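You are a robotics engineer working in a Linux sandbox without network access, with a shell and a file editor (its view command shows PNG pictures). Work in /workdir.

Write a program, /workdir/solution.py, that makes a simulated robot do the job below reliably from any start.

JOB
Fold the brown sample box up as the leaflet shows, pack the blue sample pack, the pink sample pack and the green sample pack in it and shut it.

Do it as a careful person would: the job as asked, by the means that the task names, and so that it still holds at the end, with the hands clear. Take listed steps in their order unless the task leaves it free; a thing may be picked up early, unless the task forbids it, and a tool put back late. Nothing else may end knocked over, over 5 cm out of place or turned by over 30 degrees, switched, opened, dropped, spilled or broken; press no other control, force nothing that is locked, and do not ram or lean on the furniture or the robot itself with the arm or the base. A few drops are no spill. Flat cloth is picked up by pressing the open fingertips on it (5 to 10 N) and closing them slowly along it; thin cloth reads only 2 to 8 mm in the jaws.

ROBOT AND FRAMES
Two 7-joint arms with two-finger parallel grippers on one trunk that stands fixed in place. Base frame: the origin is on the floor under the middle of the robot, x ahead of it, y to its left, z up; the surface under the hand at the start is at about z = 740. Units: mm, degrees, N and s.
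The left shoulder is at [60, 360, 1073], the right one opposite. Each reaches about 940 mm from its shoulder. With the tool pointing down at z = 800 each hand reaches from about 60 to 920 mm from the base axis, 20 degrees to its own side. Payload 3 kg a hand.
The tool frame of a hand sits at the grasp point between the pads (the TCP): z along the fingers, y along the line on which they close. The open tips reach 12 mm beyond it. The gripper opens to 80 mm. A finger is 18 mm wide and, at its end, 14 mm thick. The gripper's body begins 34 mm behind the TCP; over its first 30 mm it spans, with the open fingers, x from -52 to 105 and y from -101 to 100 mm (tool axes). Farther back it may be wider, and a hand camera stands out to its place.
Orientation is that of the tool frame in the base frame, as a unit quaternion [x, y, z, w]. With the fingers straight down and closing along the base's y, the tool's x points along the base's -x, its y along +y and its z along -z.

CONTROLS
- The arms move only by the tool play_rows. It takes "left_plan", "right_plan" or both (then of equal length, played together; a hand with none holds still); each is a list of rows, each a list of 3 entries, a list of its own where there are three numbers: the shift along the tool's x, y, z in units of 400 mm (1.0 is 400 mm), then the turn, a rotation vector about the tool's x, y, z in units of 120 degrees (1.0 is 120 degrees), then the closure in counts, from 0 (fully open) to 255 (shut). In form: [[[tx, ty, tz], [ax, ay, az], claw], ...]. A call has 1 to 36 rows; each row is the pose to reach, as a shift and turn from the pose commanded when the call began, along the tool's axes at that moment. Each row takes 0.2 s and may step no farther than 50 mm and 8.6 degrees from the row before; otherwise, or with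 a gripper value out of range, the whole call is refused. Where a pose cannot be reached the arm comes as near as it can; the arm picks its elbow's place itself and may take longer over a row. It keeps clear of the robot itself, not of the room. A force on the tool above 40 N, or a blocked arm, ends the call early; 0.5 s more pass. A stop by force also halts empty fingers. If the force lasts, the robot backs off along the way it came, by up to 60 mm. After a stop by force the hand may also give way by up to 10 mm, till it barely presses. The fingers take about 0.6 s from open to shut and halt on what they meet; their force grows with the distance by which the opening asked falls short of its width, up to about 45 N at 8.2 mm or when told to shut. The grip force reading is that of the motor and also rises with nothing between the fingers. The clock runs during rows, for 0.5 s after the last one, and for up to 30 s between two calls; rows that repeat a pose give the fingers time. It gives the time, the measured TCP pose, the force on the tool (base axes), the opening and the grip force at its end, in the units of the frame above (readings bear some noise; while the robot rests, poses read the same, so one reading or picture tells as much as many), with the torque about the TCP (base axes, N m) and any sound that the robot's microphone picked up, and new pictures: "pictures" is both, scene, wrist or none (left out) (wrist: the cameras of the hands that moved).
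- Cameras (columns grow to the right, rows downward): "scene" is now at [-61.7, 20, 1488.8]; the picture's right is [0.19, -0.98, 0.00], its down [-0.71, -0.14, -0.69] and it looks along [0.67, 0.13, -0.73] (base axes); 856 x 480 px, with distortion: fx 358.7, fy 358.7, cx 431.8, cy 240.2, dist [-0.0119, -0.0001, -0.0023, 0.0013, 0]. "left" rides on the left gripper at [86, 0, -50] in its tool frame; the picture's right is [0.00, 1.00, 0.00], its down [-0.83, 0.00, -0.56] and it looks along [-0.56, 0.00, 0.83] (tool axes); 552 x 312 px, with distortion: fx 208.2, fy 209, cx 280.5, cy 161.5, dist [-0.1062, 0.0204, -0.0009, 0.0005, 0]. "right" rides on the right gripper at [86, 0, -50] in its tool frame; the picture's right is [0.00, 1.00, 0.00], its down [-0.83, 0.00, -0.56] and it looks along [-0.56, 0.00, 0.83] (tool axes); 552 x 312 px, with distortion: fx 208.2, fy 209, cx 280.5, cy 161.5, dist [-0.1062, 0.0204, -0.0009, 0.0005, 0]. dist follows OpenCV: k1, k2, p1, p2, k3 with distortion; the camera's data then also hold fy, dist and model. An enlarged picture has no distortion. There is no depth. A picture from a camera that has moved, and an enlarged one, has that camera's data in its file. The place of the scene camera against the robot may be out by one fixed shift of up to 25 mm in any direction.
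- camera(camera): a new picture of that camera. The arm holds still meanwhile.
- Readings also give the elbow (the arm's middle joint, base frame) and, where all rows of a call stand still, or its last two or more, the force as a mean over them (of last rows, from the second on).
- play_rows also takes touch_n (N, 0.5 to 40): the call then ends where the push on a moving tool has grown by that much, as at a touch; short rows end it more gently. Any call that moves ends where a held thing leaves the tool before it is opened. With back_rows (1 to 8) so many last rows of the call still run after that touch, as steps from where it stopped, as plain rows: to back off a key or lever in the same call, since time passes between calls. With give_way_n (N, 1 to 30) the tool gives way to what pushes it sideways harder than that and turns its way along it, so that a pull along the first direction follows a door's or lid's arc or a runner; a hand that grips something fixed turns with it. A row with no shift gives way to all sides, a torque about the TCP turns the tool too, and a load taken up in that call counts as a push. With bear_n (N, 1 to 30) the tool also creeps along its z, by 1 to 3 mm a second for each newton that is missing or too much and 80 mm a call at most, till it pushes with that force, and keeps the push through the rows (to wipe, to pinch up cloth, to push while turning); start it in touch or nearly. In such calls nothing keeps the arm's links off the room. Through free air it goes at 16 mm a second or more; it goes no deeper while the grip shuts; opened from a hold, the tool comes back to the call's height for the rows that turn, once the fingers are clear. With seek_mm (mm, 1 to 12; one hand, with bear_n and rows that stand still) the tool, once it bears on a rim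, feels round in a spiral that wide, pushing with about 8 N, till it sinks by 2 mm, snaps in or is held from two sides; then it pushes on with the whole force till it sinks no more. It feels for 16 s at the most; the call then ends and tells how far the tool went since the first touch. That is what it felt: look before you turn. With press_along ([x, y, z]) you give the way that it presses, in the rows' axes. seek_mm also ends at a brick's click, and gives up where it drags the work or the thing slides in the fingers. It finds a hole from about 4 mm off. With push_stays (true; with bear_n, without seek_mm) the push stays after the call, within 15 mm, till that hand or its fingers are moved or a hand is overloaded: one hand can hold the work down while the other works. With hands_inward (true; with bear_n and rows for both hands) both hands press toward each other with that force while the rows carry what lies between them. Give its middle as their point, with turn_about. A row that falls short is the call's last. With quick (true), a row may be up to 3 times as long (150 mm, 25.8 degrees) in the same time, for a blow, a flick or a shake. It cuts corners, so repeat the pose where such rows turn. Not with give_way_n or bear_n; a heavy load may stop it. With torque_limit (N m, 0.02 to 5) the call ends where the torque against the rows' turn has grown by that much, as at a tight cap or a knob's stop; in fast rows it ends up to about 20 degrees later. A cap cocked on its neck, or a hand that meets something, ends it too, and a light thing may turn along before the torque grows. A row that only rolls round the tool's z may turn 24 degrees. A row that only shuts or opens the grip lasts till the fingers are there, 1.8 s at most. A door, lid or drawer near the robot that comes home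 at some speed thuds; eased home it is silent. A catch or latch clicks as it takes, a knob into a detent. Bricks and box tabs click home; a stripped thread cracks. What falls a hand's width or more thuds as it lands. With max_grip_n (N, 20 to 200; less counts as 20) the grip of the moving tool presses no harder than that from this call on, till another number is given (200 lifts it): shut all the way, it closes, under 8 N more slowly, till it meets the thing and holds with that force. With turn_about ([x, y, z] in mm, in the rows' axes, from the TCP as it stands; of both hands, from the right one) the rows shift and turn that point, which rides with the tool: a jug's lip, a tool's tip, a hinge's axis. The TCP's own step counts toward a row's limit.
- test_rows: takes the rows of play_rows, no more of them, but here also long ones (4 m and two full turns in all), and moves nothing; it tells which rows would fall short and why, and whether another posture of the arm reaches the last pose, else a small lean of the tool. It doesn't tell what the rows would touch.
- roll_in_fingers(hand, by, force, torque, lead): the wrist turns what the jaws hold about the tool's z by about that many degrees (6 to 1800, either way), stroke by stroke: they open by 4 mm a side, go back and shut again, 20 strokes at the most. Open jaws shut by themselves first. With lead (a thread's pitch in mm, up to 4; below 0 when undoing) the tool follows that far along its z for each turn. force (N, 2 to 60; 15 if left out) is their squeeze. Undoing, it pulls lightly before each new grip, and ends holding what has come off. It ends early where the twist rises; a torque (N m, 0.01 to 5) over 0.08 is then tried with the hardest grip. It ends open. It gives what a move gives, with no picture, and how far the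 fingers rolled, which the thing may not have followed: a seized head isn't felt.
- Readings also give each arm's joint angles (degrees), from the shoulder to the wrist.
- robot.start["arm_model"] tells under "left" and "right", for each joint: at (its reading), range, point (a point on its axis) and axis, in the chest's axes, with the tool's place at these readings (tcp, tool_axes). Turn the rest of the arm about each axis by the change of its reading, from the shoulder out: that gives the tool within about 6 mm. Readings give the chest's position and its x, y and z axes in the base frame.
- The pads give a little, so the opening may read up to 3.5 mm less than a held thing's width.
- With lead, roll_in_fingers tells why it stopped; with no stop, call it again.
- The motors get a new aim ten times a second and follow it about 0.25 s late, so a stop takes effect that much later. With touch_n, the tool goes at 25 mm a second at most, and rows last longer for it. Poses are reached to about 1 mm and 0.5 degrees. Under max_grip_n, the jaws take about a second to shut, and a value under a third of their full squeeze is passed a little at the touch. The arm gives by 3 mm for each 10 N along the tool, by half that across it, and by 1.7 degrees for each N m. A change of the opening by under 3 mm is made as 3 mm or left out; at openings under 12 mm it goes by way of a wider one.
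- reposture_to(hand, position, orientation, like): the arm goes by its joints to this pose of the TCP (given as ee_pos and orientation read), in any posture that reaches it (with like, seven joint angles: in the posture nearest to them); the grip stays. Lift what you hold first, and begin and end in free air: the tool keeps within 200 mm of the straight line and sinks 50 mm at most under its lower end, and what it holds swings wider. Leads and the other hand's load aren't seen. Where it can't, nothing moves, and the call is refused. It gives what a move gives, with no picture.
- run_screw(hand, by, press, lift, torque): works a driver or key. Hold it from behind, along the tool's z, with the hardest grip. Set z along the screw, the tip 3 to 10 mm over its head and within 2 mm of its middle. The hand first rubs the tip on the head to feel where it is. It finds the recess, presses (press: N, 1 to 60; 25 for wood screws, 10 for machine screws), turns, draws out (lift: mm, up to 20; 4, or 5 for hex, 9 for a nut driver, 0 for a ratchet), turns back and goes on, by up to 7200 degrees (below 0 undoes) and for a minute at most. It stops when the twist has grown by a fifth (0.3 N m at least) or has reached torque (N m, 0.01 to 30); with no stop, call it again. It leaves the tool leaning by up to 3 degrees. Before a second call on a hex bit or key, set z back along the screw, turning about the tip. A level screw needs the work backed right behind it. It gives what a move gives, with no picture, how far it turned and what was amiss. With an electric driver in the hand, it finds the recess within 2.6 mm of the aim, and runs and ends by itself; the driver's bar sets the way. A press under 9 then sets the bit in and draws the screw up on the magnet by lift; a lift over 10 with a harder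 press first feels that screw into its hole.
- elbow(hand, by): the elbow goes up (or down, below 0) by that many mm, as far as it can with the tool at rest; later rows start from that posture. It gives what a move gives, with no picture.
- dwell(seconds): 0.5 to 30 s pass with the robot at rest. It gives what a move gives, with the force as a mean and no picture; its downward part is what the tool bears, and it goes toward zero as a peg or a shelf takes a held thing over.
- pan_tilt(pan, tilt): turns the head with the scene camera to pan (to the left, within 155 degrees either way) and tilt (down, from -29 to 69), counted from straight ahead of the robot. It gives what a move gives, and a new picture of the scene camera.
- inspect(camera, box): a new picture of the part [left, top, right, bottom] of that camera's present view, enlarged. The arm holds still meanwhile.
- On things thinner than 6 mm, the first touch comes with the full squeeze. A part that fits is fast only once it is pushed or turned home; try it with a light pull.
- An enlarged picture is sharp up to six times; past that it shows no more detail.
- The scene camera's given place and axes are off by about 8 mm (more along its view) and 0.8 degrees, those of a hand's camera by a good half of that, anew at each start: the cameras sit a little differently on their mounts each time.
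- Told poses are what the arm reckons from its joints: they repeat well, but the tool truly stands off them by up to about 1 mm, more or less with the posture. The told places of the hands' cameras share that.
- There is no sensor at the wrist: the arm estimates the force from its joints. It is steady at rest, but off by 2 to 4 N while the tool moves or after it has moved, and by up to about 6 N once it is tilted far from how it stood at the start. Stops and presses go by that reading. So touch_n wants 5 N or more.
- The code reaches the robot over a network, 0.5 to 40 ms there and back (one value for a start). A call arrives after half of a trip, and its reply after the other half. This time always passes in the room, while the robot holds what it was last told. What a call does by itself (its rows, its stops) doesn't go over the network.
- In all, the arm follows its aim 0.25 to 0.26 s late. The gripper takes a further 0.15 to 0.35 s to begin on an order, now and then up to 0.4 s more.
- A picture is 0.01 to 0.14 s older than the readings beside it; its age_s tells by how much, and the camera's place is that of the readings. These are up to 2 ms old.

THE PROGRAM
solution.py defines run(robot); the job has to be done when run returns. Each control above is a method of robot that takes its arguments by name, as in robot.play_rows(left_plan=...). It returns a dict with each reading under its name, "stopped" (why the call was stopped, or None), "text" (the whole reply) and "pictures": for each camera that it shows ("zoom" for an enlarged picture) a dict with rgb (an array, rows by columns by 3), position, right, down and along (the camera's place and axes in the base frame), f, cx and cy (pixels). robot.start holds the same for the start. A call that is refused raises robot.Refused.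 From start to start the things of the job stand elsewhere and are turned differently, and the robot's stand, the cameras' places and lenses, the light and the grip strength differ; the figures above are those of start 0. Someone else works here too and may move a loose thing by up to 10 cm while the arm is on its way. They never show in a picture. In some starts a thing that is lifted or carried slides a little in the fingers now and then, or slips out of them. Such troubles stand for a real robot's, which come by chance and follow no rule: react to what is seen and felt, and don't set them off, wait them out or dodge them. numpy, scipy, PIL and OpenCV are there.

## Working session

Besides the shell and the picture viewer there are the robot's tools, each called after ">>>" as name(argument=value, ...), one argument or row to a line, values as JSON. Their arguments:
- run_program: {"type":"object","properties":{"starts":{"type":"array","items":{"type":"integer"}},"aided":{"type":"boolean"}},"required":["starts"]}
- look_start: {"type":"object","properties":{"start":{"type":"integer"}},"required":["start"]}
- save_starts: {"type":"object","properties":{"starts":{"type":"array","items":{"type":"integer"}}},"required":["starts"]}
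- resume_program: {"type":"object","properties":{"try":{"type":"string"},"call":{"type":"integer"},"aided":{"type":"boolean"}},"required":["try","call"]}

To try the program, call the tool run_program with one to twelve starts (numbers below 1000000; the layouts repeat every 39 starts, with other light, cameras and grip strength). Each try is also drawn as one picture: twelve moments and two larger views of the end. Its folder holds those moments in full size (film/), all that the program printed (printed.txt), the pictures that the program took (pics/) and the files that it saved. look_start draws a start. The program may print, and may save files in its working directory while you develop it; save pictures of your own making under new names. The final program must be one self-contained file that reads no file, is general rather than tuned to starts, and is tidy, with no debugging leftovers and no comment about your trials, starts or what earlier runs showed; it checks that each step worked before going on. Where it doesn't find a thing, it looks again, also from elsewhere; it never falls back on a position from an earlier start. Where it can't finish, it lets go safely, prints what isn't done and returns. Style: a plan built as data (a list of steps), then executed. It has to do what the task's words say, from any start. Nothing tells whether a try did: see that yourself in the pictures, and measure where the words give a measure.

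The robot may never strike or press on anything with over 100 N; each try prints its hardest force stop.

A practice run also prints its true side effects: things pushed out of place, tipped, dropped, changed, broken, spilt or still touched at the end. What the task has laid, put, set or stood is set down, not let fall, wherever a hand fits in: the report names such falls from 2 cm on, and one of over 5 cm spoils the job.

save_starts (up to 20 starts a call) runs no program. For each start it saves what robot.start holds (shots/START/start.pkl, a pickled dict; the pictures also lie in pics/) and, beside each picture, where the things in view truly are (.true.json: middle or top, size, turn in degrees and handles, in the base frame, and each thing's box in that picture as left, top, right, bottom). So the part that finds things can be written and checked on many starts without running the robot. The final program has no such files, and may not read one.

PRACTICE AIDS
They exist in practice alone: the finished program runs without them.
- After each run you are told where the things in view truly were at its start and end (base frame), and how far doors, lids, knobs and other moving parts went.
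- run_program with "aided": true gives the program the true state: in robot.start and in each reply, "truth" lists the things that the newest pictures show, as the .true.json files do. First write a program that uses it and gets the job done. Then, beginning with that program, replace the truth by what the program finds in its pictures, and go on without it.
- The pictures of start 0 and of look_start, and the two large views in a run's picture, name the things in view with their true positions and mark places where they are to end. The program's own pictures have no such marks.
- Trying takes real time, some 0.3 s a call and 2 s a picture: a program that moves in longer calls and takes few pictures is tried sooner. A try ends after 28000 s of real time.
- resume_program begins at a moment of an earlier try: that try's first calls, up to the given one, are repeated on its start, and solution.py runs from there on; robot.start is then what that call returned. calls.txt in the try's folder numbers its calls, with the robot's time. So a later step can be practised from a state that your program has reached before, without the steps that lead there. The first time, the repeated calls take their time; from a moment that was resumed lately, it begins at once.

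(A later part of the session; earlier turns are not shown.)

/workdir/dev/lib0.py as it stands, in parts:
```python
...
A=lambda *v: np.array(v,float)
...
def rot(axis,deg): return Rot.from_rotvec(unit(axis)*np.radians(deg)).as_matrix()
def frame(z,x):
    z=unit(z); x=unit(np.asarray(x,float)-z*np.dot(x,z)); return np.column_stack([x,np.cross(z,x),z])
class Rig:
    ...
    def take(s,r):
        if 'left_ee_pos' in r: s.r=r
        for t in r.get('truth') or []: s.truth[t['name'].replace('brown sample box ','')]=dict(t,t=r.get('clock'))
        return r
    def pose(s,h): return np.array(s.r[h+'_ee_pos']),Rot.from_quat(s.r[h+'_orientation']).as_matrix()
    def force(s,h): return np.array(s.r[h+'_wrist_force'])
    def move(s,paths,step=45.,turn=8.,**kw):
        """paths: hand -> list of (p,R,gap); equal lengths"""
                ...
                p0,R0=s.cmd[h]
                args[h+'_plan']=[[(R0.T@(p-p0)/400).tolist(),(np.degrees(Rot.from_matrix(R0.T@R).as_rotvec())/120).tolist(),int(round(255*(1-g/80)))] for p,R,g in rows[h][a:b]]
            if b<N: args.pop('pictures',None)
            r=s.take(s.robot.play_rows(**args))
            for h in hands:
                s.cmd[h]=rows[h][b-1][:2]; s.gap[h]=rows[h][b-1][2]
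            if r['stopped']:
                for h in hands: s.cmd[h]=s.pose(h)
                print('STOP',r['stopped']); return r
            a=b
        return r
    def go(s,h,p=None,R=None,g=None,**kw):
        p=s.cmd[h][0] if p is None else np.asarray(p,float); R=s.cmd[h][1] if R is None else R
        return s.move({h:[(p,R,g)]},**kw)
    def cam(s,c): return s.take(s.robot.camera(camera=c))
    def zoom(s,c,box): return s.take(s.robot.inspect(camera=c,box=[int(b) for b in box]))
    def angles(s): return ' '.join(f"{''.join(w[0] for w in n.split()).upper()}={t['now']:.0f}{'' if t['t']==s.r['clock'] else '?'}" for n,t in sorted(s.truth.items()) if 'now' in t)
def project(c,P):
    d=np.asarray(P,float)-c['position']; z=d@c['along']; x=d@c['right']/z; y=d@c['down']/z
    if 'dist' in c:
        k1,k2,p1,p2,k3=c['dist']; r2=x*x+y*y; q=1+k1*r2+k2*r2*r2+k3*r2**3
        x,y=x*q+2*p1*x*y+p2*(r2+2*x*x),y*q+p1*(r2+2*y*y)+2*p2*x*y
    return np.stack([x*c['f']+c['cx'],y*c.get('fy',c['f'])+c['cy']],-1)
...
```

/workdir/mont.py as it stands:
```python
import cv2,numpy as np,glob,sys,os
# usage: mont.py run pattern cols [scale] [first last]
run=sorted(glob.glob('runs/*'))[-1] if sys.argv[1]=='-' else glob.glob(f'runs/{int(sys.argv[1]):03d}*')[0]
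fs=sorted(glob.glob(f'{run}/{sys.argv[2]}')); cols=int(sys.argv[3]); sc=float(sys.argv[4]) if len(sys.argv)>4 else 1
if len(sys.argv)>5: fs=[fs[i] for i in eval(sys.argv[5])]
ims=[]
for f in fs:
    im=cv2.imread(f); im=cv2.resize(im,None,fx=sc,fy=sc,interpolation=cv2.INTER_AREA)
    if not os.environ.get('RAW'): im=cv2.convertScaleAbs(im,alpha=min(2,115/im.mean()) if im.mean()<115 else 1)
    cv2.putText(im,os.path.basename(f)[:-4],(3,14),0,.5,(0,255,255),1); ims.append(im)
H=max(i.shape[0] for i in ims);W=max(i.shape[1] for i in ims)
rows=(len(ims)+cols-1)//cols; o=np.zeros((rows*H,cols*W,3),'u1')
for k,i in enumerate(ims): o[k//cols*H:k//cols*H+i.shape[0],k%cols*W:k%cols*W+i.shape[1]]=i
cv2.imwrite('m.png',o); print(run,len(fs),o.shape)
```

View /workdir/m.png

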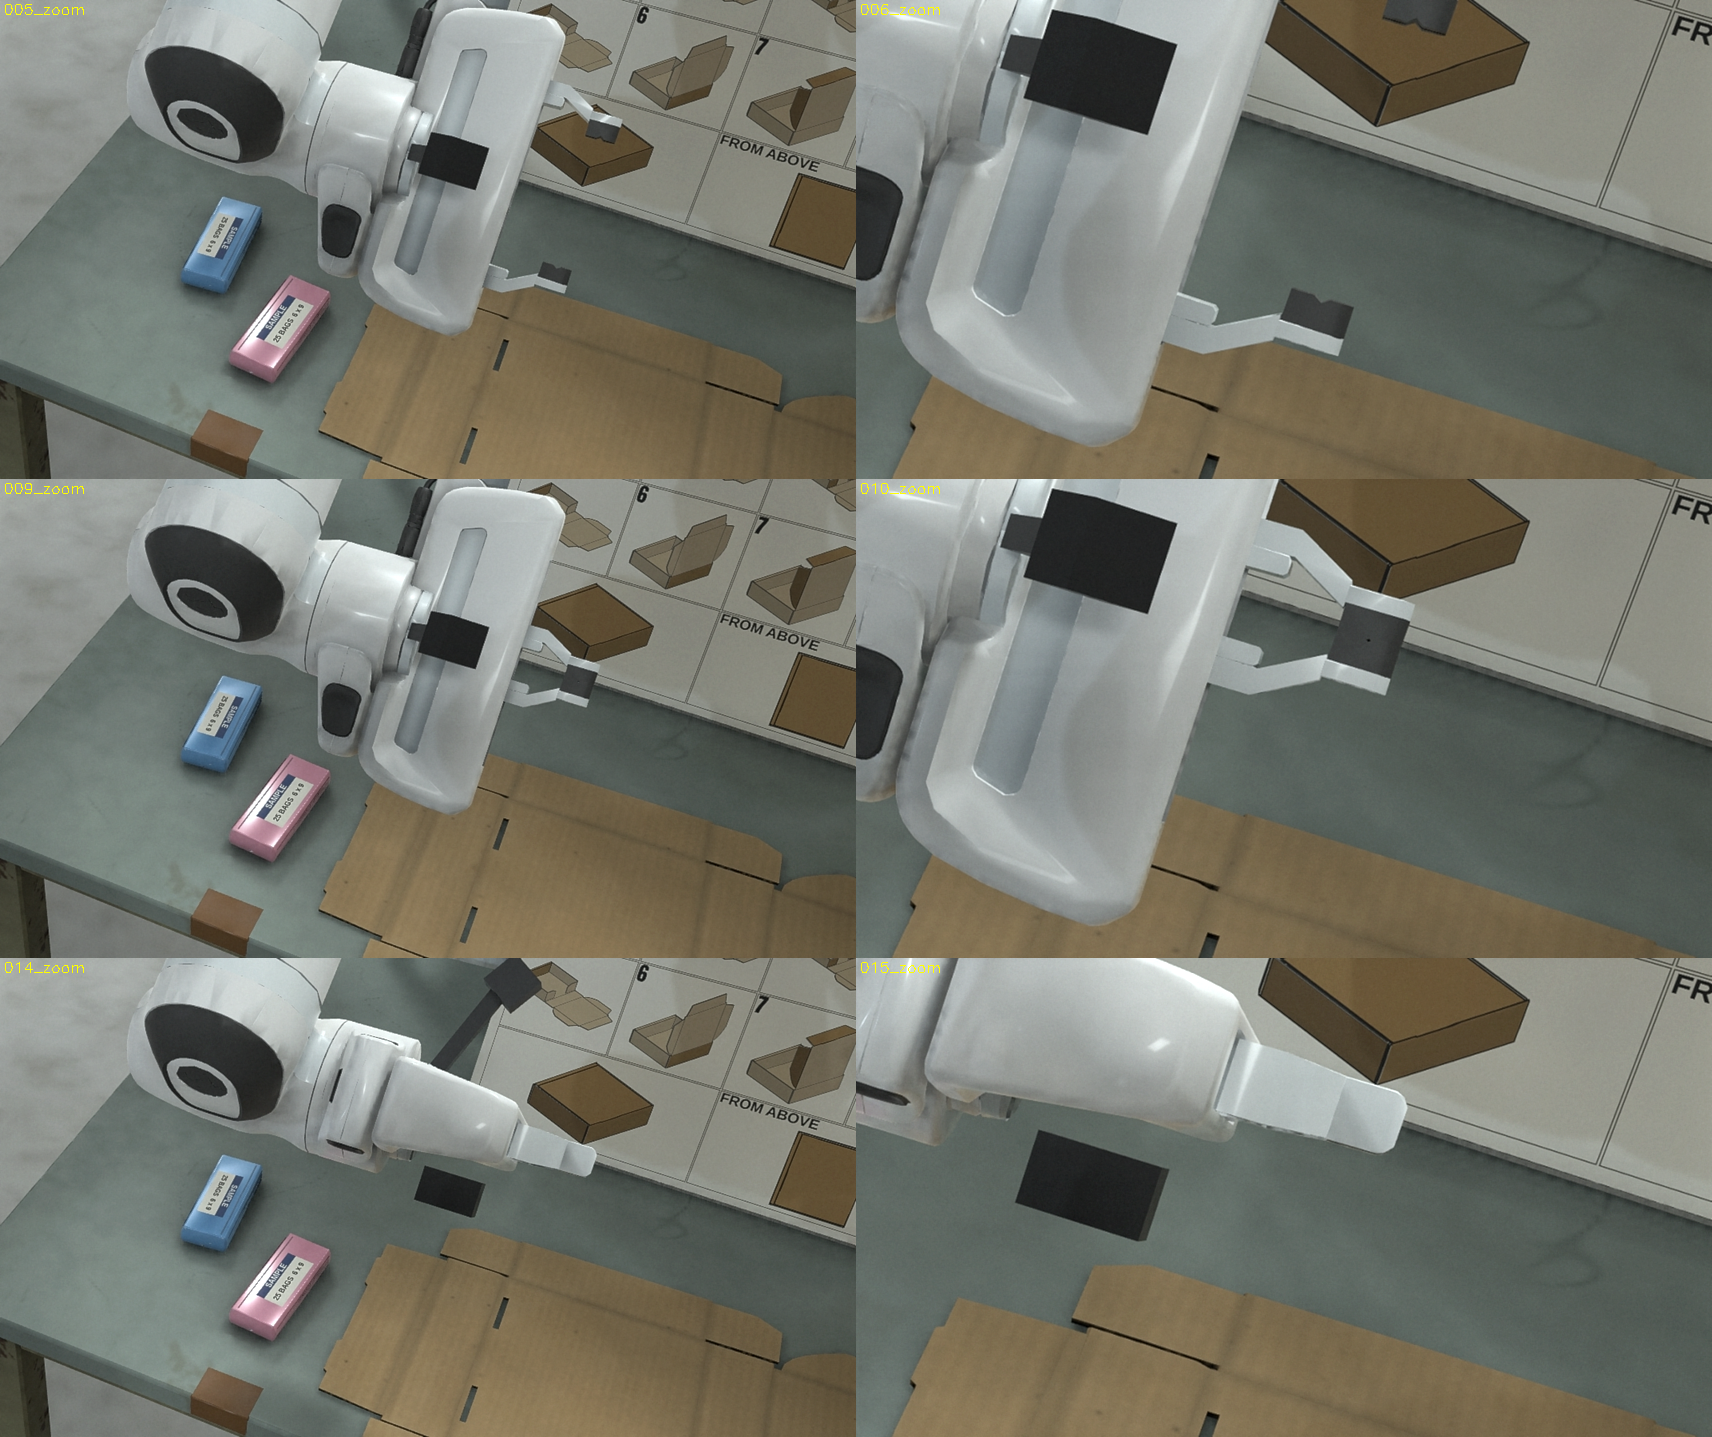

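```bash
cd /workdir; cat >> dev/lib0.py <<'E'
class Box:
    def __init__(s,c,yaw): s.c=A(c[0],c[1],740); s.R=rot([0,0,1],yaw); s.yaw=yaw
    def __call__(s,x,y=None,z=None): return s.c+s.R@(A(x,y,z) if y is not None else np.asarray(x,float))
    def inv(s,p): return s.R.T@(np.asarray(p)-s.c)
    def F(s,z,x): return s.R@frame(z,x)
def truebox(g):
    c=np.array(g.truth['brown sample box']['centre']); yaw=g.truth['brown sample box']['yaw']
    return Box(c,yaw)
LOG=open('log.txt','w')
def log(*a): print(*a,file=LOG,flush=True)
def st(g,B,tag=''):
    r=g.r; b=g.truth.get('brown sample box',{})
    log(f"{tag} t={r['clock']} L{B.inv(r['left_ee_pos'])} f{B.R.T@g.force('left')} w{r['left_grip_width']} R{B.inv(r['right_ee_pos'])} f{B.R.T@g.force('right')} w{r['right_grip_width']} | {g.angles()} box {B.inv(b.get('centre',[0,0,0]))} {b.get('yaw')} {b.get('tilt')}", r['stopped'] or '', r.get('sound') or '')
def view(g,B,c=(0,0,20),w=110):
    sc=g.robot.start['pictures']['scene'] if not hasattr(g,'sc') else g.sc
    u=project(sc,B(*c)); g.zoom('scene',[u[0]-w,u[1]-w*.56,u[0]+w,u[1]+w*.56])
E
cat > dev/e2.py <<'E'
def run(robot):
    g=Rig(robot); B=truebox(g); st(g,B)
    RH=B.F([0,-.2,-1],[0,1,0]); LH=B.R@rot([0,1,0],2.5)@frame([0,0,-1],[0,-1,0])
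    g.move({'right':[(B(0,115,120),RH,60),(B(0,115,25),RH,60)],'left':[(B(104,-30,120),LH,80),(B(104,-30,30),LH,80)]}); st(g,B)
    r=g.go('right',B(0,115,5),touch_n=6); st(g,B,'touchR'); log(r['text'],r.keys())
    r=g.go('right',bear_n=15,push_stays=True);r=g.move({'right':[(*g.cmd['right'],None)]*5},bear_n=15,push_stays=True); st(g,B,'bear'); log(r['text'])
    r=g.go('left',B(104,-30,0),touch_n=5); st(g,B,'touchL'); log(r['text'])
    z0=B.inv(g.pose('left')[0])[2]
    view(g,B)
    g.go('left',B(104,-30,z0+1)); st(g,B,'up1')
    for x in (101,99,98,97):
        g.go('left',B(x,-30,z0+1)); st(g,B,f'in{x}')
    for a in (3,6,10,15,20,30,40,50,60):
        t=np.radians(a)
        g.go('left',B(97-48*(1-np.cos(t)),-30,z0+1+48*np.sin(t))); st(g,B,f'a{a}')
        if a in (10,30,60): view(g,B); st(g,B)
E
cat dev/lib0.py dev/e2.py > solution.py
```

```text
(no output)
```

>>> run_program(
  starts=[10],
  aided=true,
)

```text
start 10: the program ran to its end; ended at 18 s after 23 calls; force stops 0; side effects: sample box back is still touched; picture: runs/006_start10/film.png
truly, at the start (base frame, mm): brown sample box middle [577.0, 4.0, 741.0], turned -179.0 degrees; blue sample pack middle [639.0, 333.0, 749.0], turned -175.0 degrees; brown sample box inside top [577.0, 3.0, 743.0], turned -179.0 degrees; pink sample pack middle [569.0, 249.0, 749.0], turned -6.0 degrees; green sample pack middle [843.0, 336.0, 749.0], turned 37.0 degrees; brown sample box right side middle [462.0, 3.0, 741.0], turned to 0.0 degrees (shut 90.0, open 0.0); brown sample box inner wall middle [575.0, 164.0, 741.0], turned to 0.0 degrees (shut 90.0, open 0.0); brown sample box back wall middle [579.0, -101.0, 741.0], turned to -0.0 degrees (shut 90.0, open 0.0);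 brown sample box right back ear middle [463.0, -103.0, 741.0], turned to 0.0 degrees (shut 90.0, open 0.0); brown sample box wall top middle [575.0, 137.0, 741.0], turned to -0.0 degrees (shut 90.0, open 0.0); brown sample box front wall middle [576.0, 110.0, 741.0], turned to -0.0 degrees (shut 90.0, open 0.0); brown sample box right front ear middle [460.0, 110.0, 741.0], turned to -0.0 degrees (shut 90.0, open 0.0); brown sample box left side middle [693.0, 6.0, 741.0], turned to 0.0 degrees (shut 90.0, open 0.0); brown sample box lid middle [580.0, -202.0, 741.0], turned to 0.0 degrees (shut 90.0, open 0.0); brown sample box left back ear middle [694.0, -99.0, 741.0], turned to 0.0 degrees (shut 90.0, open 0.0); brown sample box right lid wing middle [475.0, -207.0, 741.0], turned to 0.0 degrees (shut 90.0, open 0.0)
truly, at the end (base frame, mm): brown sample box middle [580.0, 5.0, 742.0], turned -180.0 degrees; blue sample pack middle [639.0, 333.0, 749.0], turned -175.0 degrees; brown sample box inside top [580.0, 3.0, 743.0], turned -180.0 degrees; pink sample pack middle [569.0, 249.0, 749.0], turned -6.0 degrees; green sample pack middle [843.0, 336.0, 749.0], turned 37.0 degrees; brown sample box back wall middle [581.0, -101.0, 741.0], turned to 0.1 degrees (shut 90.0, open 0.0); brown sample box right side middle [464.0, 4.0, 742.0], turned to 1.0 degrees (shut 90.0, open 0.0); brown sample box lid middle [582.0, -201.0, 742.0], turned to 0.2 degrees (shut 90.0, open 0.0); brown sample box right front ear middle [464.0, 112.0, 742.0], turned to -0.0 degrees (shut 90.0, open 0.0); brown sample box right back ear middle [465.0, -101.0, 742.0], turned to 1.0 degrees (shut 90.0, open 0.0); brown sample box left back ear middle [696.0, -99.0, 742.0], turned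 to 0.9 degrees (shut 90.0, open 0.0); brown sample box front wall middle [579.0, 111.0, 742.0], turned to -0.3 degrees (shut 90.0, open 0.0); brown sample box wall top middle [579.0, 138.0, 742.0], turned to -0.0 degrees (shut 90.0, open 0.0); brown sample box right lid wing middle [476.0, -205.0, 742.0], turned to 0.0 degrees (shut 90.0, open 0.0); brown sample box left lid wing middle [687.0, -203.0, 742.0], turned to 0.0 degrees (shut 90.0, open 0.0); brown sample box inner wall middle [579.0, 165.0, 742.0], turned to -0.0 degrees (shut 90.0, open 0.0)
truly, parts that move: brown sample box right side turns from 90 (shut) to 0 (open) degrees: 0 at the start, 0 to 2.5 on the way, 1 at the end; brown sample box inner wall turns from 90 (shut) to 0 (open) degrees: 0 at the start, 0 to 0 on the way, -0 at the end; brown sample box back wall turns from 90 (shut) to 0 (open) degrees: -0 at the start, -0 to 2.8 on the way, 0.1 at the end; brown sample box right back ear turns from 90 (shut) to 0 (open) degrees: 0 at the start, 0 to 2.5 on the way, 1 at the end; brown sample box wall top turns from 90 (shut) to 0 (open) degrees: -0 at the start, -0 to -0 on the way, -0 at the end; brown sample box front wall turns from 90 (shut) to 0 (open) degrees: -0 at the start, -0.3 to -0 on the way, -0.3 at the end; brown sample box right front ear turns from 90 (shut) to 0 (open) degrees: -0 at the start, -0 to -0 on the way, -0 at the end; brown sample box left side turns from 90 (shut) to 0 (open) degrees: 0 at the start, 0 to 0 on the way, 0 at the end
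STOP stopped in row 1 (right hand): the force on the tool changed by as much as was asked; the commanded pose now lies on the row's line, as far along as the tool got
STOP stopped in row 1 (left hand): the force on the tool changed by as much as was asked; the commanded pose now lies on the row's line, as far along as the tool got
```

```bash
cd /workdir; d=$(ls -d runs/* | tail -1); ls $d; grep -v "joint\|chest\|elbow\|head\|orientation" $d/log.txt | cut -c1-420;  python3 mont.py - 'pics/*zoom.png' 2 0.8
```

```text
calls.txt
film
film.png
log.txt
pics
printed.txt
solution.py
 t=0.0 L[  -9.3 -371.7  232.9] f[0. 0. 0.] w79.9 R[ 49.9  38.8 304.8] f[0. 0. 0.] w79.9 | BW=-0 FW=-0 IW=0 LBE=0 LS=0 L=0 RBE=0 RFE=-0 RLW=0 RS=0 WT=-0 box [0. 0. 1.] -179.0 0  
 t=3.7 L[104.  -29.5  30. ] f[-0.8 -1.9 -0.8] w79.9 R[ -0.1 115.2  24.4] f[1.4 0.4 1.4] w60.1 | BW=-0 FW=-0 IW=0? LBE=0 LLW=0 LS=0 L=0 RBE=0 RFE=-0 RLW=0 RS=0 WT=-0 box [0. 0. 1.] -179.0 0  
touchR t=4.9 L[104.2 -29.8  30.1] f[-0.6 -1.5 -0.3] w79.9 R[  0.1 115.2  16.7] f[ 0.6 -0.   1.3] w59.9 | BW=-0 FW=0 IW=0? LBE=0 LLW=0 LS=0 L=0 RBE=0 RFE=-0 RLW=0 RS=0 WT=0 box [0. 0. 1.] -179.0 0 stopped in row 1 (right hand): the force on the tool changed by as much as was asked; the commanded pose now lies on the row's line, as far along as the tool got 
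clock: 4.9
left_ee_pos: [472.3, 32.0, 770.1]
left_wrist_force: [0.6, 1.5, -0.3]
left_ft_torque: [-0.14, 0.1, 0.01]
left_grip_width: 79.9
left_gripper_force: 0.0
right_ee_pos: [578.9, -111.2, 756.7]
right_wrist_force: [-0.6, 0.0, 1.3]
right_ft_torque: [-0.07, 0.07, 0.29]
right_grip_width: 59.9
right_gripper_force: 0.0
bear t=7.1 L[104.4 -29.8  30.3] f[-0.6 -1.6 -0.3] w79.9 R[ -0.2 115.   16.4] f[ 4.7  3.  14.4] w59.9 | BW=-0 FW=0 IW=0? LBE=0 LLW=0 LS=0 L=0 RBE=0 RFE=-0 RLW=0 RS=0 WT=-0 box [-1.  0.  1.] -179.0 0  
clock: 7.1
left_ee_pos: [472.1, 32.0, 770.3]
left_wrist_force: [0.6, 1.6, -0.3]
left_mean force: [0.67, 1.52, -0.36]
left_ft_torque: [-0.15, 0.11, 0.01]
left_grip_width: 79.9
left_gripper_force: 0.0
right_ee_pos: [579.2, -111.0, 756.4]
right_wrist_force: [-4.6, -3.1, 14.4]
right_mean force: [-4.5, -3.07, 14.03]
right_still pressing with: 15
right_ft_torque: [-0.22, 0.18, 0.3]
right_grip_width: 59.9
right_gripper_force: 0.1
touchL t=8.6 L[105.1 -30.4  13.5] f[ 0.2 -2.3 -1.1] w79.9 R[ -0.2 115.   16.4] f[ 5.   3.2 15.2] w59.9 | BW=-0 FW=0 IW=0? LBE=0 LLW=0 LS=0 L=0 RBE=0 RFE=0 RLW=0 RS=0 WT=-0 box [-1.  0.  1.] -179.0 0 stopped in row 1 (left hand): the force on the tool changed by as much as was asked; the commanded pose now lies on the row's line, as far along as the tool got 
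clock: 8.6
left_ee_pos: [471.4, 32.6, 753.5]
left_wrist_force: [-0.2, 2.3, -1.1]
left_ft_torque: [-0.11, 0.12, 0.03]
left_grip_width: 79.9
left_gripper_force: 0.0
right_ee_pos: [579.2, -111.0, 756.4]
right_wrist_force: [-4.9, -3.3, 15.2]
right_still pressing with: 15
right_ft_torque: [-0.22, 0.18, 0.3]
right_grip_width: 59.9
right_gripper_force: 0.0
stopped in row 1 (left hand): the force on the tool changed by as much as was asked; the commanded pose now lies on the row's line, as far along as the tool got
up1 t=9.3 L[103.6 -29.2  14.6] f[ 0.3 -2.1 -1.4] w79.9 R[ -0.2 114.9  16.4] f[ 4.5  2.8 14.5] w59.9 | BW=-0 FW=0 IW=0? LBE=0 LLW=0 LS=0 L=0 RBE=0 RFE=0 RLW=0 RS=0 WT=-0 box [-1.  0.  1.] -179.0 0  
in101 t=10.1 L[100.5 -29.5  14.6] f[ 0.2 -1.2 -2.4] w79.9 R[ -0.2 114.9  16.4] f[ 4.7  3.  14.6] w59.9 | BW=-0 FW=0 IW=0? LBE=0 LLW=0 LS=0 L=0 RBE=0 RFE=0 RLW=0 RS=0 WT=-0 box [-1.  0.  1.] -179.0 0  
in99 t=10.8 L[ 98.6 -29.4  13.9] f[ 1.5 -0.7 -1.9] w79.9 R[ -0.4 114.8  16.2] f[ 3.6  2.3 14.4] w59.9 | BW=-0 FW=0 IW=0? LBE=0 LLW=0 LS=0 L=0 RBE=0 RFE=0 RLW=0 RS=0 WT=-0 box [-1. -1.  1.] -179.0 0  
in98 t=11.5 L[ 98.1 -29.2  13.9] f[ 2.6 -0.7 -2.1] w79.9 R[ -0.8 114.7  16.2] f[ 4.3  2.8 16.7] w59.9 | BW=-0 FW=0 IW=0? LBE=0 LLW=0 LS=0 L=0 RBE=0 RFE=0 RLW=0 RS=0 WT=-0 box [-2. -1.  2.] -179.0 0  
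in97 t=12.2 L[ 97.6 -29.5  14.1] f[ 2.8  0.2 -2. ] w79.9 R[ -1.3 114.4  16.2] f[ 2.3  1.4 14.2] w59.9 | BW=-0 FW=0 IW=0? LBE=0 LLW=0 LS=0 L=0 RBE=0 RFE=0 RLW=0 RS=0 WT=-0 box [-2. -1.  2.] -179.0 0  
a3 t=12.9 L[ 97.1 -29.6  15.7] f[ 2.9  1.3 -3.2] w79.9 R[ -1.5 114.2  16.2] f[ 2.5  1.1 15.8] w59.9 | BW=0 FW=0 IW=0? LBE=0 LLW=0 LS=0 L=0 RBE=0 RFE=0 RLW=0 RS=1 WT=-0 box [-2. -1.  2.] -179.0 1  
a6 t=13.6 L[ 96.8 -29.9  19.2] f[ 3.6 -0.8 -3.2] w79.9 R[ -1.6 114.1  16.2] f[ 1.8  1.1 14.9] w60.1 | BW=2 FW=0 IW=0? LBE=2 LLW=0 LS=0 L=0 RBE=2 RFE=0 RLW=0 RS=2 WT=-0 box [-3.  -0.9  4. ] -180.0 2  
a10 t=14.3 L[ 96.5 -29.7  21.7] f[ 3.8 -0.7 -2.6] w79.9 R[ -1.7 114.1  16.2] f[ 1.8  0.9 15.1] w60.1 | BW=3 FW=0 IW=0? LBE=3 LLW=0 LS=0 L=0 RBE=2 RFE=0 RLW=0 RS=2 WT=-0 box [-3.  -0.9  6. ] -180.0 3  
 t=14.3 L[ 96.5 -29.7  21.7] f[ 3.8 -0.7 -2.6] w79.9 R[ -1.7 114.1  16.2] f[ 1.8  0.9 15.1] w60.1 | BW=3? FW=0? IW=0? LBE=3? LLW=0? LS=0? L=0? RBE=2? RFE=0? RLW=0? RS=2? WT=-0? box [-3.  -0.9  6. ] -180.0 3  
a15 t=15.0 L[ 94.1 -29.6  26.9] f[-0.3  0.4  0.5] w79.9 R[ -1.7 114.1  16.2] f[ 1.9  0.5 15.3] w60.1 | BW=0 FW=-0 IW=0? LBE=1 LLW=0 LS=0 L=0 RBE=1 RFE=-0 RLW=0 RS=1 WT=-0 box [-3.  -0.9  2. ] -180.0 0  
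a20 t=15.7 L[ 93.5 -29.1  30.8] f[-0.5 -1.   0.1] w79.9 R[ -1.7 114.1  16.2] f[ 2.6  1.5 16.2] w60.1 | BW=0 FW=-0 IW=0? LBE=1 LLW=0 LS=0 L=0 RBE=1 RFE=-0 RLW=0 RS=1 WT=-0 box [-3.  -0.9  2. ] -180.0 0  
a30 t=16.4 L[ 89.8 -29.1  38.9] f[-0.1 -0.2 -2.9] w79.9 R[ -1.7 114.1  16.2] f[ 1.9  0.8 15.4] w60.1 | BW=0 FW=-0 IW=0? LBE=1 LLW=0 LS=0 L=0 RBE=1 RFE=-0 RLW=0 RS=1 WT=-0 box [-3.  -0.9  2. ] -180.0 0  
 t=16.4 L[ 89.8 -29.1  38.9] f[-0.1 -0.2 -2.9] w79.9 R[ -1.7 114.1  16.2] f[ 1.9  0.8 15.4] w60.1 | BW=0? FW=-0? IW=0? LBE=1? LLW=0? LS=0? L=0? RBE=1? RFE=-0? RLW=0? RS=1? WT=-0? box [-3.  -0.9  2. ] -180.0 0  
a40 t=17.1 L[ 85.  -29.6  45.2] f[-0.7 -1.9 -1.7] w79.9 R[ -1.7 114.1  16.2] f[ 2.   0.9 15.5] w60.1 | BW=0 FW=-0 IW=0? LBE=1 LLW=0 LS=0 L=0 RBE=1 RFE=-0 RLW=0 RS=1 WT=-0 box [-3.  -0.9  2. ] -180.0 0  
a50 t=17.8 L[ 79.9 -29.3  51.1] f[-0.  -1.7 -1. ] w79.9 R[ -1.7 114.1  16.2] f[ 1.8  0.9 15.2] w60.1 | BW=0 FW=-0 IW=0? LBE=1 LLW=0 LS=0 L=0 RBE=1 RFE=-0 RLW=0 RS=1 WT=-0 box [-3.  -0.9  2. ] -180.0 0  
a60 t=18.5 L[ 71.8 -29.7  56.4] f[ 0.9 -0.  -0.7] w79.9 R[ -1.7 114.1  16.2] f[ 2.1  0.9 15.7] w60.1 | BW=0 FW=-0 IW=-0 LBE=1 LLW=0 LS=0? L=0 RBE=1 RFE=-0 RLW=0 RS=1 WT=-0 box [-3.  -0.9  2. ] -180.0 0  
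 t=18.5 L[ 71.8 -29.7  56.4] f[ 0.9 -0.  -0.7] w79.9 R[ -1.7 114.1  16.2] f[ 2.1  0.9 15.7] w60.1 | BW=0? FW=-0? IW=-0? LBE=1? LLW=0? LS=0? L=0? RBE=1? RFE=-0? RLW=0? RS=1? WT=-0? box [-3.  -0.9  2. ] -180.0 0  
runs/006_start10 4 (766, 1370, 3)
```

View /workdir/m.png

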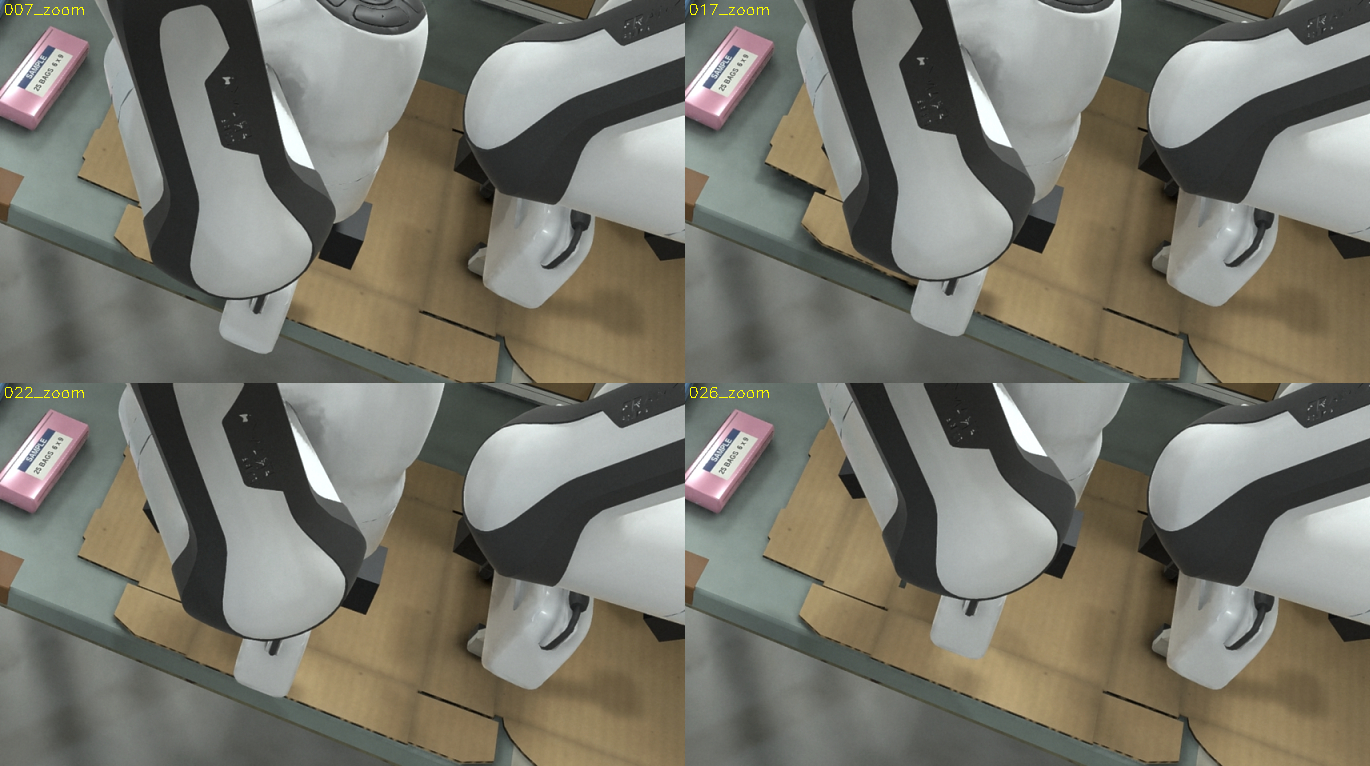

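```bash
cd /workdir; python3 - <<'E'
s=open('dev/lib0.py').read()
s=s.replace("print('STOP',r['stopped']); return r","return r")
s=s[:s.index('def st(')]+'''def st(g,B,tag='',hands='LR'):
    r=g.r; b=g.truth.get('brown sample box',{}); o=f"{tag}"
    f=lambda v:'['+' '.join(f'{x:.1f}' for x in v)+']'
    for H,h in (('L','left'),('R','right')):
        if H in hands: o+=f" {H}{f(B.inv(r[h+'_ee_pos']))} f{f(B.R.T@g.force(h))} w{r[h+'_grip_width']:.0f}"
    an=' '.join(f"{''.join(w[0] for w in n.split()).upper()}={t['now']:.0f}" for n,t in sorted(g.truth.items()) if 'now' in t and t['t']==r['clock'] and abs(t['now'])>1.4)
    c=B.inv(b.get('centre',[0,0,0]))
    log(o,'|',an,f"| box {c[0]:.0f} {c[1]:.0f} {c[2]:.0f} y{(b.get('yaw',0)-B.yaw+180)%360-180:.0f} t{b.get('tilt')}", (r['stopped'] or '')[:70], *[l for l in r['text'].split('\\n') if 'sound' in l or 'heard' in l or 'click' in l])
'''+s[s.index('def view('):]
open('dev/lib0.py','w').write(s)
E
cat > dev/e2.py <<'E'
def run(robot):
    g=Rig(robot); B=truebox(g); st(g,B)
    RH=B.F([0,-.45,-1],[0,1,0]); LH=B.R@rot([0,1,0],2.5)@frame([0,0,-1],[0,-1,0])
    Y=-50
    g.move({'right':[(B(10,50,120),RH,60),(B(10,50,25),RH,60)],'left':[(B(104,Y,120),LH,80),(B(104,Y,20),LH,80)]}); st(g,B)
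    r=g.move({'right':[(*g.cmd['right'],None)]*8},bear_n=25,push_stays=True,press_along=(RH.T@[0,0,-1]).tolist()); st(g,B,'bear')
    r=g.go('left',B(104,Y,0),touch_n=5); st(g,B,'touchL')
    z0=B.inv(g.pose('left')[0])[2]
    g.go('left',B(104,Y,z0+.5)); st(g,B,'up1')
    for x in (99,97,95):
        g.go('left',B(x,Y,z0+.5)); st(g,B,f'in{x}')
    for a in (3,6,10,15,20,30,40,50,60):
        t=np.radians(a)
        g.go('left',B(95-48*(1-np.cos(t)),Y,z0+.5+48*np.sin(t)*(1 if a<35 else .8))); st(g,B,f'a{a}')
        if a in (10,30,60): view(g,B); g.cam('scene')
    g.go('left',B(110,Y,z0+35)); st(g,B,'rel')
    for i in range(3): g.take(robot.dwell(seconds=5)); st(g,B,'dwell')
E
cat dev/lib0.py dev/e2.py > solution.py
cat > L <<'E'
#!/bin/bash
d=$(ls -d /workdir/runs/* | tail -1); cat $d/log.txt | cut -c1-260
E
chmod +x L
```

```text
(no output)
```

>>> run_program(
  starts=[10],
  aided=true,
)

```text
start 10: the program ran to its end; ended at 34 s after 26 calls; force stops 0; side effects: sample box is still touched; picture: runs/007_start10/film.png
truly, at the start (base frame, mm): brown sample box middle [577.0, 4.0, 741.0], turned -179.0 degrees; blue sample pack middle [639.0, 333.0, 749.0], turned -175.0 degrees; brown sample box inside top [577.0, 3.0, 743.0], turned -179.0 degrees; pink sample pack middle [569.0, 249.0, 749.0], turned -6.0 degrees; green sample pack middle [843.0, 336.0, 749.0], turned 37.0 degrees; brown sample box right side middle [462.0, 3.0, 741.0], turned to 0.0 degrees (shut 90.0, open 0.0); brown sample box inner wall middle [575.0, 164.0, 741.0], turned to 0.0 degrees (shut 90.0, open 0.0); brown sample box back wall middle [579.0, -101.0, 741.0], turned to -0.0 degrees (shut 90.0, open 0.0); brown sample box right back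 ear middle [463.0, -103.0, 741.0], turned to 0.0 degrees (shut 90.0, open 0.0); brown sample box wall top middle [575.0, 137.0, 741.0], turned to -0.0 degrees (shut 90.0, open 0.0); brown sample box front wall middle [576.0, 110.0, 741.0], turned to -0.0 degrees (shut 90.0, open 0.0); brown sample box right front ear middle [460.0, 110.0, 741.0], turned to -0.0 degrees (shut 90.0, open 0.0); brown sample box left side middle [693.0, 6.0, 741.0], turned to 0.0 degrees (shut 90.0, open 0.0); brown sample box lid middle [580.0, -202.0, 741.0], turned to 0.0 degrees (shut 90.0, open 0.0); brown sample box left back ear middle [694.0, -99.0, 741.0], turned to 0.0 degrees (shut 90.0, open 0.0); brown sample box right lid wing middle [475.0, -207.0, 741.0], turned to 0.0 degrees (shut 90.0, open 0.0)
truly, at the end (base frame, mm): brown sample box middle [580.0, 5.0, 741.0], turned -179.0 degrees; blue sample pack middle [639.0, 333.0, 749.0], turned -175.0 degrees; brown sample box inside top [580.0, 3.0, 743.0], turned -179.0 degrees; pink sample pack middle [569.0, 249.0, 749.0], turned -6.0 degrees; green sample pack middle [843.0, 336.0, 749.0], turned 37.0 degrees; brown sample box back wall middle [581.0, -101.0, 741.0], turned to 0.1 degrees (shut 90.0, open 0.0); brown sample box right side middle [465.0, 3.0, 742.0], turned to 0.6 degrees (shut 90.0, open 0.0); brown sample box right front ear middle [464.0, 111.0, 742.0], turned to -0.0 degrees (shut 90.0, open 0.0); brown sample box right back ear middle [466.0, -102.0, 742.0], turned to 0.1 degrees (shut 90.0, open 0.0); brown sample box front wall middle [579.0, 110.0, 742.0], turned to -0.0 degrees (shut 90.0, open 0.0); brown sample box left side middle [696.0, 6.0, 742.0], turned to 0.1 degrees (shut 90.0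, open 0.0); brown sample box left back ear middle [697.0, -99.0, 742.0], turned to 0.1 degrees (shut 90.0, open 0.0); brown sample box wall top middle [579.0, 138.0, 742.0], turned to -0.0 degrees (shut 90.0, open 0.0); brown sample box lid middle [582.0, -202.0, 742.0], turned to -0.1 degrees (shut 90.0, open 0.0); brown sample box inner wall middle [579.0, 165.0, 742.0], turned to -0.0 degrees (shut 90.0, open 0.0); brown sample box right lid wing middle [477.0, -206.0, 742.0], turned to 0.0 degrees (shut 90.0, open 0.0)
truly, parts that move: brown sample box right side turns from 90 (shut) to 0 (open) degrees: 0 at the start, 0 to 8.2 on the way, 0.6 at the end; brown sample box inner wall turns from 90 (shut) to 0 (open) degrees: 0 at the start, 0 to 0 on the way, -0 at the end; brown sample box back wall turns from 90 (shut) to 0 (open) degrees: -0 at the start, -0 to 0.1 on the way, 0.1 at the end; brown sample box right back ear turns from 90 (shut) to 0 (open) degrees: 0 at the start, 0 to 0.1 on the way, 0.1 at the end; brown sample box wall top turns from 90 (shut) to 0 (open) degrees: -0 at the start, -0 to -0 on the way, -0 at the end; brown sample box front wall turns from 90 (shut) to 0 (open) degrees: -0 at the start, -0 to -0 on the way, -0 at the end; brown sample box right front ear turns from 90 (shut) to 0 (open) degrees: -0 at the start, -0 to -0 on the way, -0 at the end; brown sample box left side turns from 90 (shut) to 0 (open) degrees: 0 at the start, 0 to 0.1 on the way, 0.1 at the end
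```

```bash
cd /workdir; ./L;  python3 mont.py - 'pics/*zoom.png' 3 0.6
```

```text
 L[-9.3 -371.7 232.9] f[0.0 0.0 0.0] w80 R[49.9 38.8 304.8] f[0.0 0.0 0.0] w80 |  | box 0 0 1 y0 t0 
 L[103.8 -50.0 20.0] f[-0.8 -2.5 -1.1] w80 R[10.2 50.5 24.6] f[2.2 -0.1 1.1] w60 |  | box 0 0 1 y0 t0 
bear L[104.5 -50.0 20.9] f[-0.6 -1.4 -1.1] w80 R[9.9 50.3 17.2] f[10.3 3.2 25.6] w60 |  | box -1 0 1 y0 t0 
touchL L[104.4 -49.7 13.5] f[0.1 -1.1 -0.2] w80 R[9.7 50.3 17.2] f[9.8 3.0 25.1] w60 |  | box -1 0 1 y0 t0 stopped in row 1 (left hand): the force on the tool changed by as much
up1 L[103.9 -50.2 13.8] f[0.1 -0.5 -0.4] w80 R[9.6 50.3 17.2] f[9.7 3.0 25.4] w60 |  | box -1 0 1 y0 t0 
in99 L[98.9 -50.0 13.5] f[1.6 -1.3 -0.2] w80 R[9.6 50.2 17.2] f[9.2 2.7 25.1] w60 |  | box -1 0 1 y0 t0 
in97 L[98.2 -50.2 13.8] f[4.0 -1.8 -0.5] w80 R[8.9 50.3 17.3] f[8.1 2.3 25.0] w60 |  | box -1 0 1 y0 t0 
in95 L[96.7 -50.4 13.8] f[5.5 -3.8 1.1] w80 R[8.1 50.2 17.1] f[5.6 1.6 23.6] w60 |  | box -2 0 1 y0 t0 
a3 L[96.6 -50.4 15.0] f[3.5 -1.3 -1.5] w80 R[8.0 50.2 17.1] f[5.2 1.4 23.3] w60 | RS=2 | box -3 0 1 y0 t0 
a6 L[96.6 -50.5 17.4] f[3.4 -2.0 -2.1] w80 R[7.8 50.1 17.1] f[4.9 1.4 23.2] w60 | RS=5 | box -3 0 1 y0 t0 
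a10 L[96.1 -50.6 20.4] f[3.7 -0.5 -3.3] w80 R[7.7 50.1 17.1] f[5.4 2.4 25.7] w60 | RS=8 | box -3 0 1 y0 t0 
a15 L[92.7 -49.9 26.5] f[0.4 0.2 -1.6] w80 R[7.6 50.1 17.1] f[5.6 2.2 26.0] w60 |  | box -3 0 1 y0 t0 
a20 L[91.8 -50.2 30.6] f[1.3 -0.2 -1.2] w80 R[7.6 50.1 17.1] f[5.3 1.9 25.7] w60 |  | box -3 0 1 y0 t0 
a30 L[88.5 -50.6 37.7] f[1.0 -0.0 -1.3] w80 R[7.6 50.1 17.1] f[5.1 1.7 25.3] w60 |  | box -3 0 1 y0 t0 
a40 L[83.5 -50.0 38.5] f[0.8 0.2 0.3] w80 R[7.6 50.1 17.1] f[5.4 1.9 25.9] w60 |  | box -3 0 1 y0 t0 
a50 L[77.8 -50.5 43.3] f[0.6 -1.3 -0.7] w80 R[7.4 50.1 17.1] f[5.0 1.8 25.3] w60 |  | box -3 0 1 y0 t0 
a60 L[71.5 -50.3 46.6] f[0.4 -0.4 -1.9] w80 R[7.4 50.1 17.1] f[5.2 1.8 25.6] w60 |  | box -3 0 1 y0 t0 
rel L[110.2 -50.5 48.2] f[-1.0 -1.7 -0.9] w80 R[7.4 50.1 17.1] f[5.2 2.0 25.9] w60 |  | box -3 0 1 y0 t0 
dwell L[109.9 -50.6 48.0] f[-0.9 -1.8 -1.1] w80 R[7.4 50.0 17.1] f[5.0 1.5 25.5] w60 |  | box -3 -1 1 y0 t0 
dwell L[109.9 -50.6 48.0] f[-0.9 -1.8 -0.8] w80 R[7.3 50.0 17.1] f[4.8 1.5 25.5] w60 |  | box -3 -1 1 y0 t0 
dwell L[109.9 -50.6 48.0] f[-1.1 -1.8 -0.8] w80 R[7.2 50.0 17.1] f[4.8 1.4 25.4] w60 |  | box -3 -1 1 y0 t0 
runs/007_start10 3 (287, 1542, 3)
```

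```bash
cd /workdir; cat > dev/e2.py <<'E'
def run(robot):
    g=Rig(robot); B=truebox(g); st(g,B)
    RH=B.F([0,-.45,-1],[0,1,0]); LH=B.R@rot([0,1,0],2.2)@frame([0,0,-1],[0,-1,0])
    Y=-50
    g.move({'right':[(B(10,50,120),RH,60),(B(10,50,25),RH,60)],'left':[(B(104,Y,120),LH,80),(B(104,Y,20),LH,80)]}); st(g,B)
    r=g.move({'right':[(*g.cmd['right'],None)]*8},bear_n=25,push_stays=True,press_along=(RH.T@[0,0,-1]).tolist()); st(g,B,'bear')
    r=g.go('left',B(104,Y,0),touch_n=5); st(g,B,'touchL')
    z0=B.inv(g.pose('left')[0])[2]-.5
    g.go('left',B(104,Y,z0)); st(g,B,'up1')
    for x in (95,92,88):
        g.go('left',B(x,Y,z0)); st(g,B,f'in{x}')
    for a in (3,6,10,15,20,25,30,35,40):
        t=np.radians(a)
        g.go('left',B(88-48*(1-np.cos(t)),Y,z0+48*np.sin(t))); st(g,B,f'a{a}')
        if a in (10,30): view(g,B); g.cam('scene')
    for x,z in ((74,40),(68,38),(60,36),(52,36)):
        g.go('left',B(x,Y,z)); st(g,B,f'x{x}')
    g.go('left',B(110,Y,z0+25)); st(g,B,'rel')
    for i in range(3): g.take(robot.dwell(seconds=5)); st(g,B,'dwell')
E
cat dev/lib0.py dev/e2.py > solution.py
```

```text
(no output)
```

>>> run_program(
  starts=[10],
  aided=true,
)

```text
start 10: the program ran to its end; ended at 36 s after 28 calls; force stops 0; side effects: sample box is still touched; picture: runs/008_start10/film.png
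truly, at the start (base frame, mm): brown sample box middle [577.0, 4.0, 741.0], turned -179.0 degrees; blue sample pack middle [639.0, 333.0, 749.0], turned -175.0 degrees; brown sample box inside top [577.0, 3.0, 743.0], turned -179.0 degrees; pink sample pack middle [569.0, 249.0, 749.0], turned -6.0 degrees; green sample pack middle [843.0, 336.0, 749.0], turned 37.0 degrees; brown sample box right side middle [462.0, 3.0, 741.0], turned to 0.0 degrees (shut 90.0, open 0.0); brown sample box inner wall middle [575.0, 164.0, 741.0], turned to 0.0 degrees (shut 90.0, open 0.0); brown sample box back wall middle [579.0, -101.0, 741.0], turned to -0.0 degrees (shut 90.0, open 0.0); brown sample box right back ear middle [463.0, -103.0, 741.0], turned to 0.0 degrees (shut 90.0, open 0.0); brown sample box wall top middle [575.0, 137.0, 741.0], turned to -0.0 degrees (shut 90.0, open 0.0); brown sample box front wall middle [576.0, 110.0, 741.0], turned to -0.0 degrees (shut 90.0, open 0.0); brown sample box right front ear middle [460.0, 110.0, 741.0], turned to -0.0 degrees (shut 90.0, open 0.0); brown sample box left side middle [693.0, 6.0, 741.0], turned to 0.0 degrees (shut 90.0, open 0.0); brown sample box lid middle [580.0, -202.0, 741.0], turned to 0.0 degrees (shut 90.0, open 0.0); brown sample box left back ear middle [694.0, -99.0, 741.0], turned to 0.0 degrees (shut 90.0, open 0.0); brown sample box right lid wing middle [475.0, -207.0, 741.0], turned to 0.0 degrees (shut 90.0, open 0.0)
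truly, at the end (base frame, mm): brown sample box middle [598.0, -10.0, 741.0], turned 170.0 degrees; blue sample pack middle [639.0, 333.0, 749.0], turned -175.0 degrees; brown sample box inside top [598.0, -12.0, 743.0], turned 170.0 degrees; pink sample pack middle [569.0, 249.0, 749.0], turned -6.0 degrees; green sample pack middle [843.0, 336.0, 749.0], turned 37.0 degrees; brown sample box right side middle [485.0, 11.0, 747.0], turned to 14.2 degrees (shut 90.0, open 0.0); brown sample box back wall middle [579.0, -114.0, 742.0], turned to 0.3 degrees (shut 90.0, open 0.0); brown sample box right front ear middle [505.0, 116.0, 747.0], turned to 0.0 degrees (shut 90.0, open 0.0); brown sample box right back ear middle [466.0, -93.0, 747.0], turned to 0.1 degrees (shut 90.0, open 0.0); brown sample box left side middle [712.0, -31.0, 742.0], turned to 0.5 degrees (shut 90.0, open 0.0); brown sample box left back ear middle [693.0, -134.0, 742.0], turned to 0.4 degrees (shut 90.0, open 0.0); brown sample box front wall middle [617.0, 94.0, 742.0], turned to 0.1 degrees (shut 90.0, open 0.0); brown sample box lid middle [561.0, -213.0, 742.0], turned to -0.3 degrees (shut 90.0, open 0.0); brown sample box wall top middle [622.0, 121.0, 742.0], turned to -0.0 degrees (shut 90.0, open 0.0); brown sample box right lid wing middle [456.0, -197.0, 742.0], turned to 0.0 degrees (shut 90.0, open 0.0); brown sample box inner wall middle [627.0, 147.0, 742.0], turned to -0.0 degrees (shut 90.0, open 0.0)
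truly, parts that move: brown sample box right side turns from 90 (shut) to 0 (open) degrees: 0 at the start, 0 to 36.3 on the way, 14.2 at the end; brown sample box inner wall turns from 90 (shut) to 0 (open) degrees: 0 at the start, 0 to 0 on the way, -0 at the end; brown sample box back wall turns from 90 (shut) to 0 (open) degrees: -0 at the start, -0 to 0.3 on the way, 0.3 at the end; brown sample box right back ear turns from 90 (shut) to 0 (open) degrees: 0 at the start, 0 to 0.1 on the way, 0.1 at the end; brown sample box wall top turns from 90 (shut) to 0 (open) degrees: -0 at the start, -0 to -0 on the way, -0 at the end; brown sample box front wall turns from 90 (shut) to 0 (open) degrees: -0 at the start, -0 to 0.2 on the way, 0.1 at the end; brown sample box right front ear turns from 90 (shut) to 0 (open) degrees: -0 at the start, -0 to -0 on the way, 0 at the end; brown sample box left side turns from 90 (shut) to 0 (open) degrees: 0 at the start, 0 to 0.5 on the way, 0.5 at the end
```

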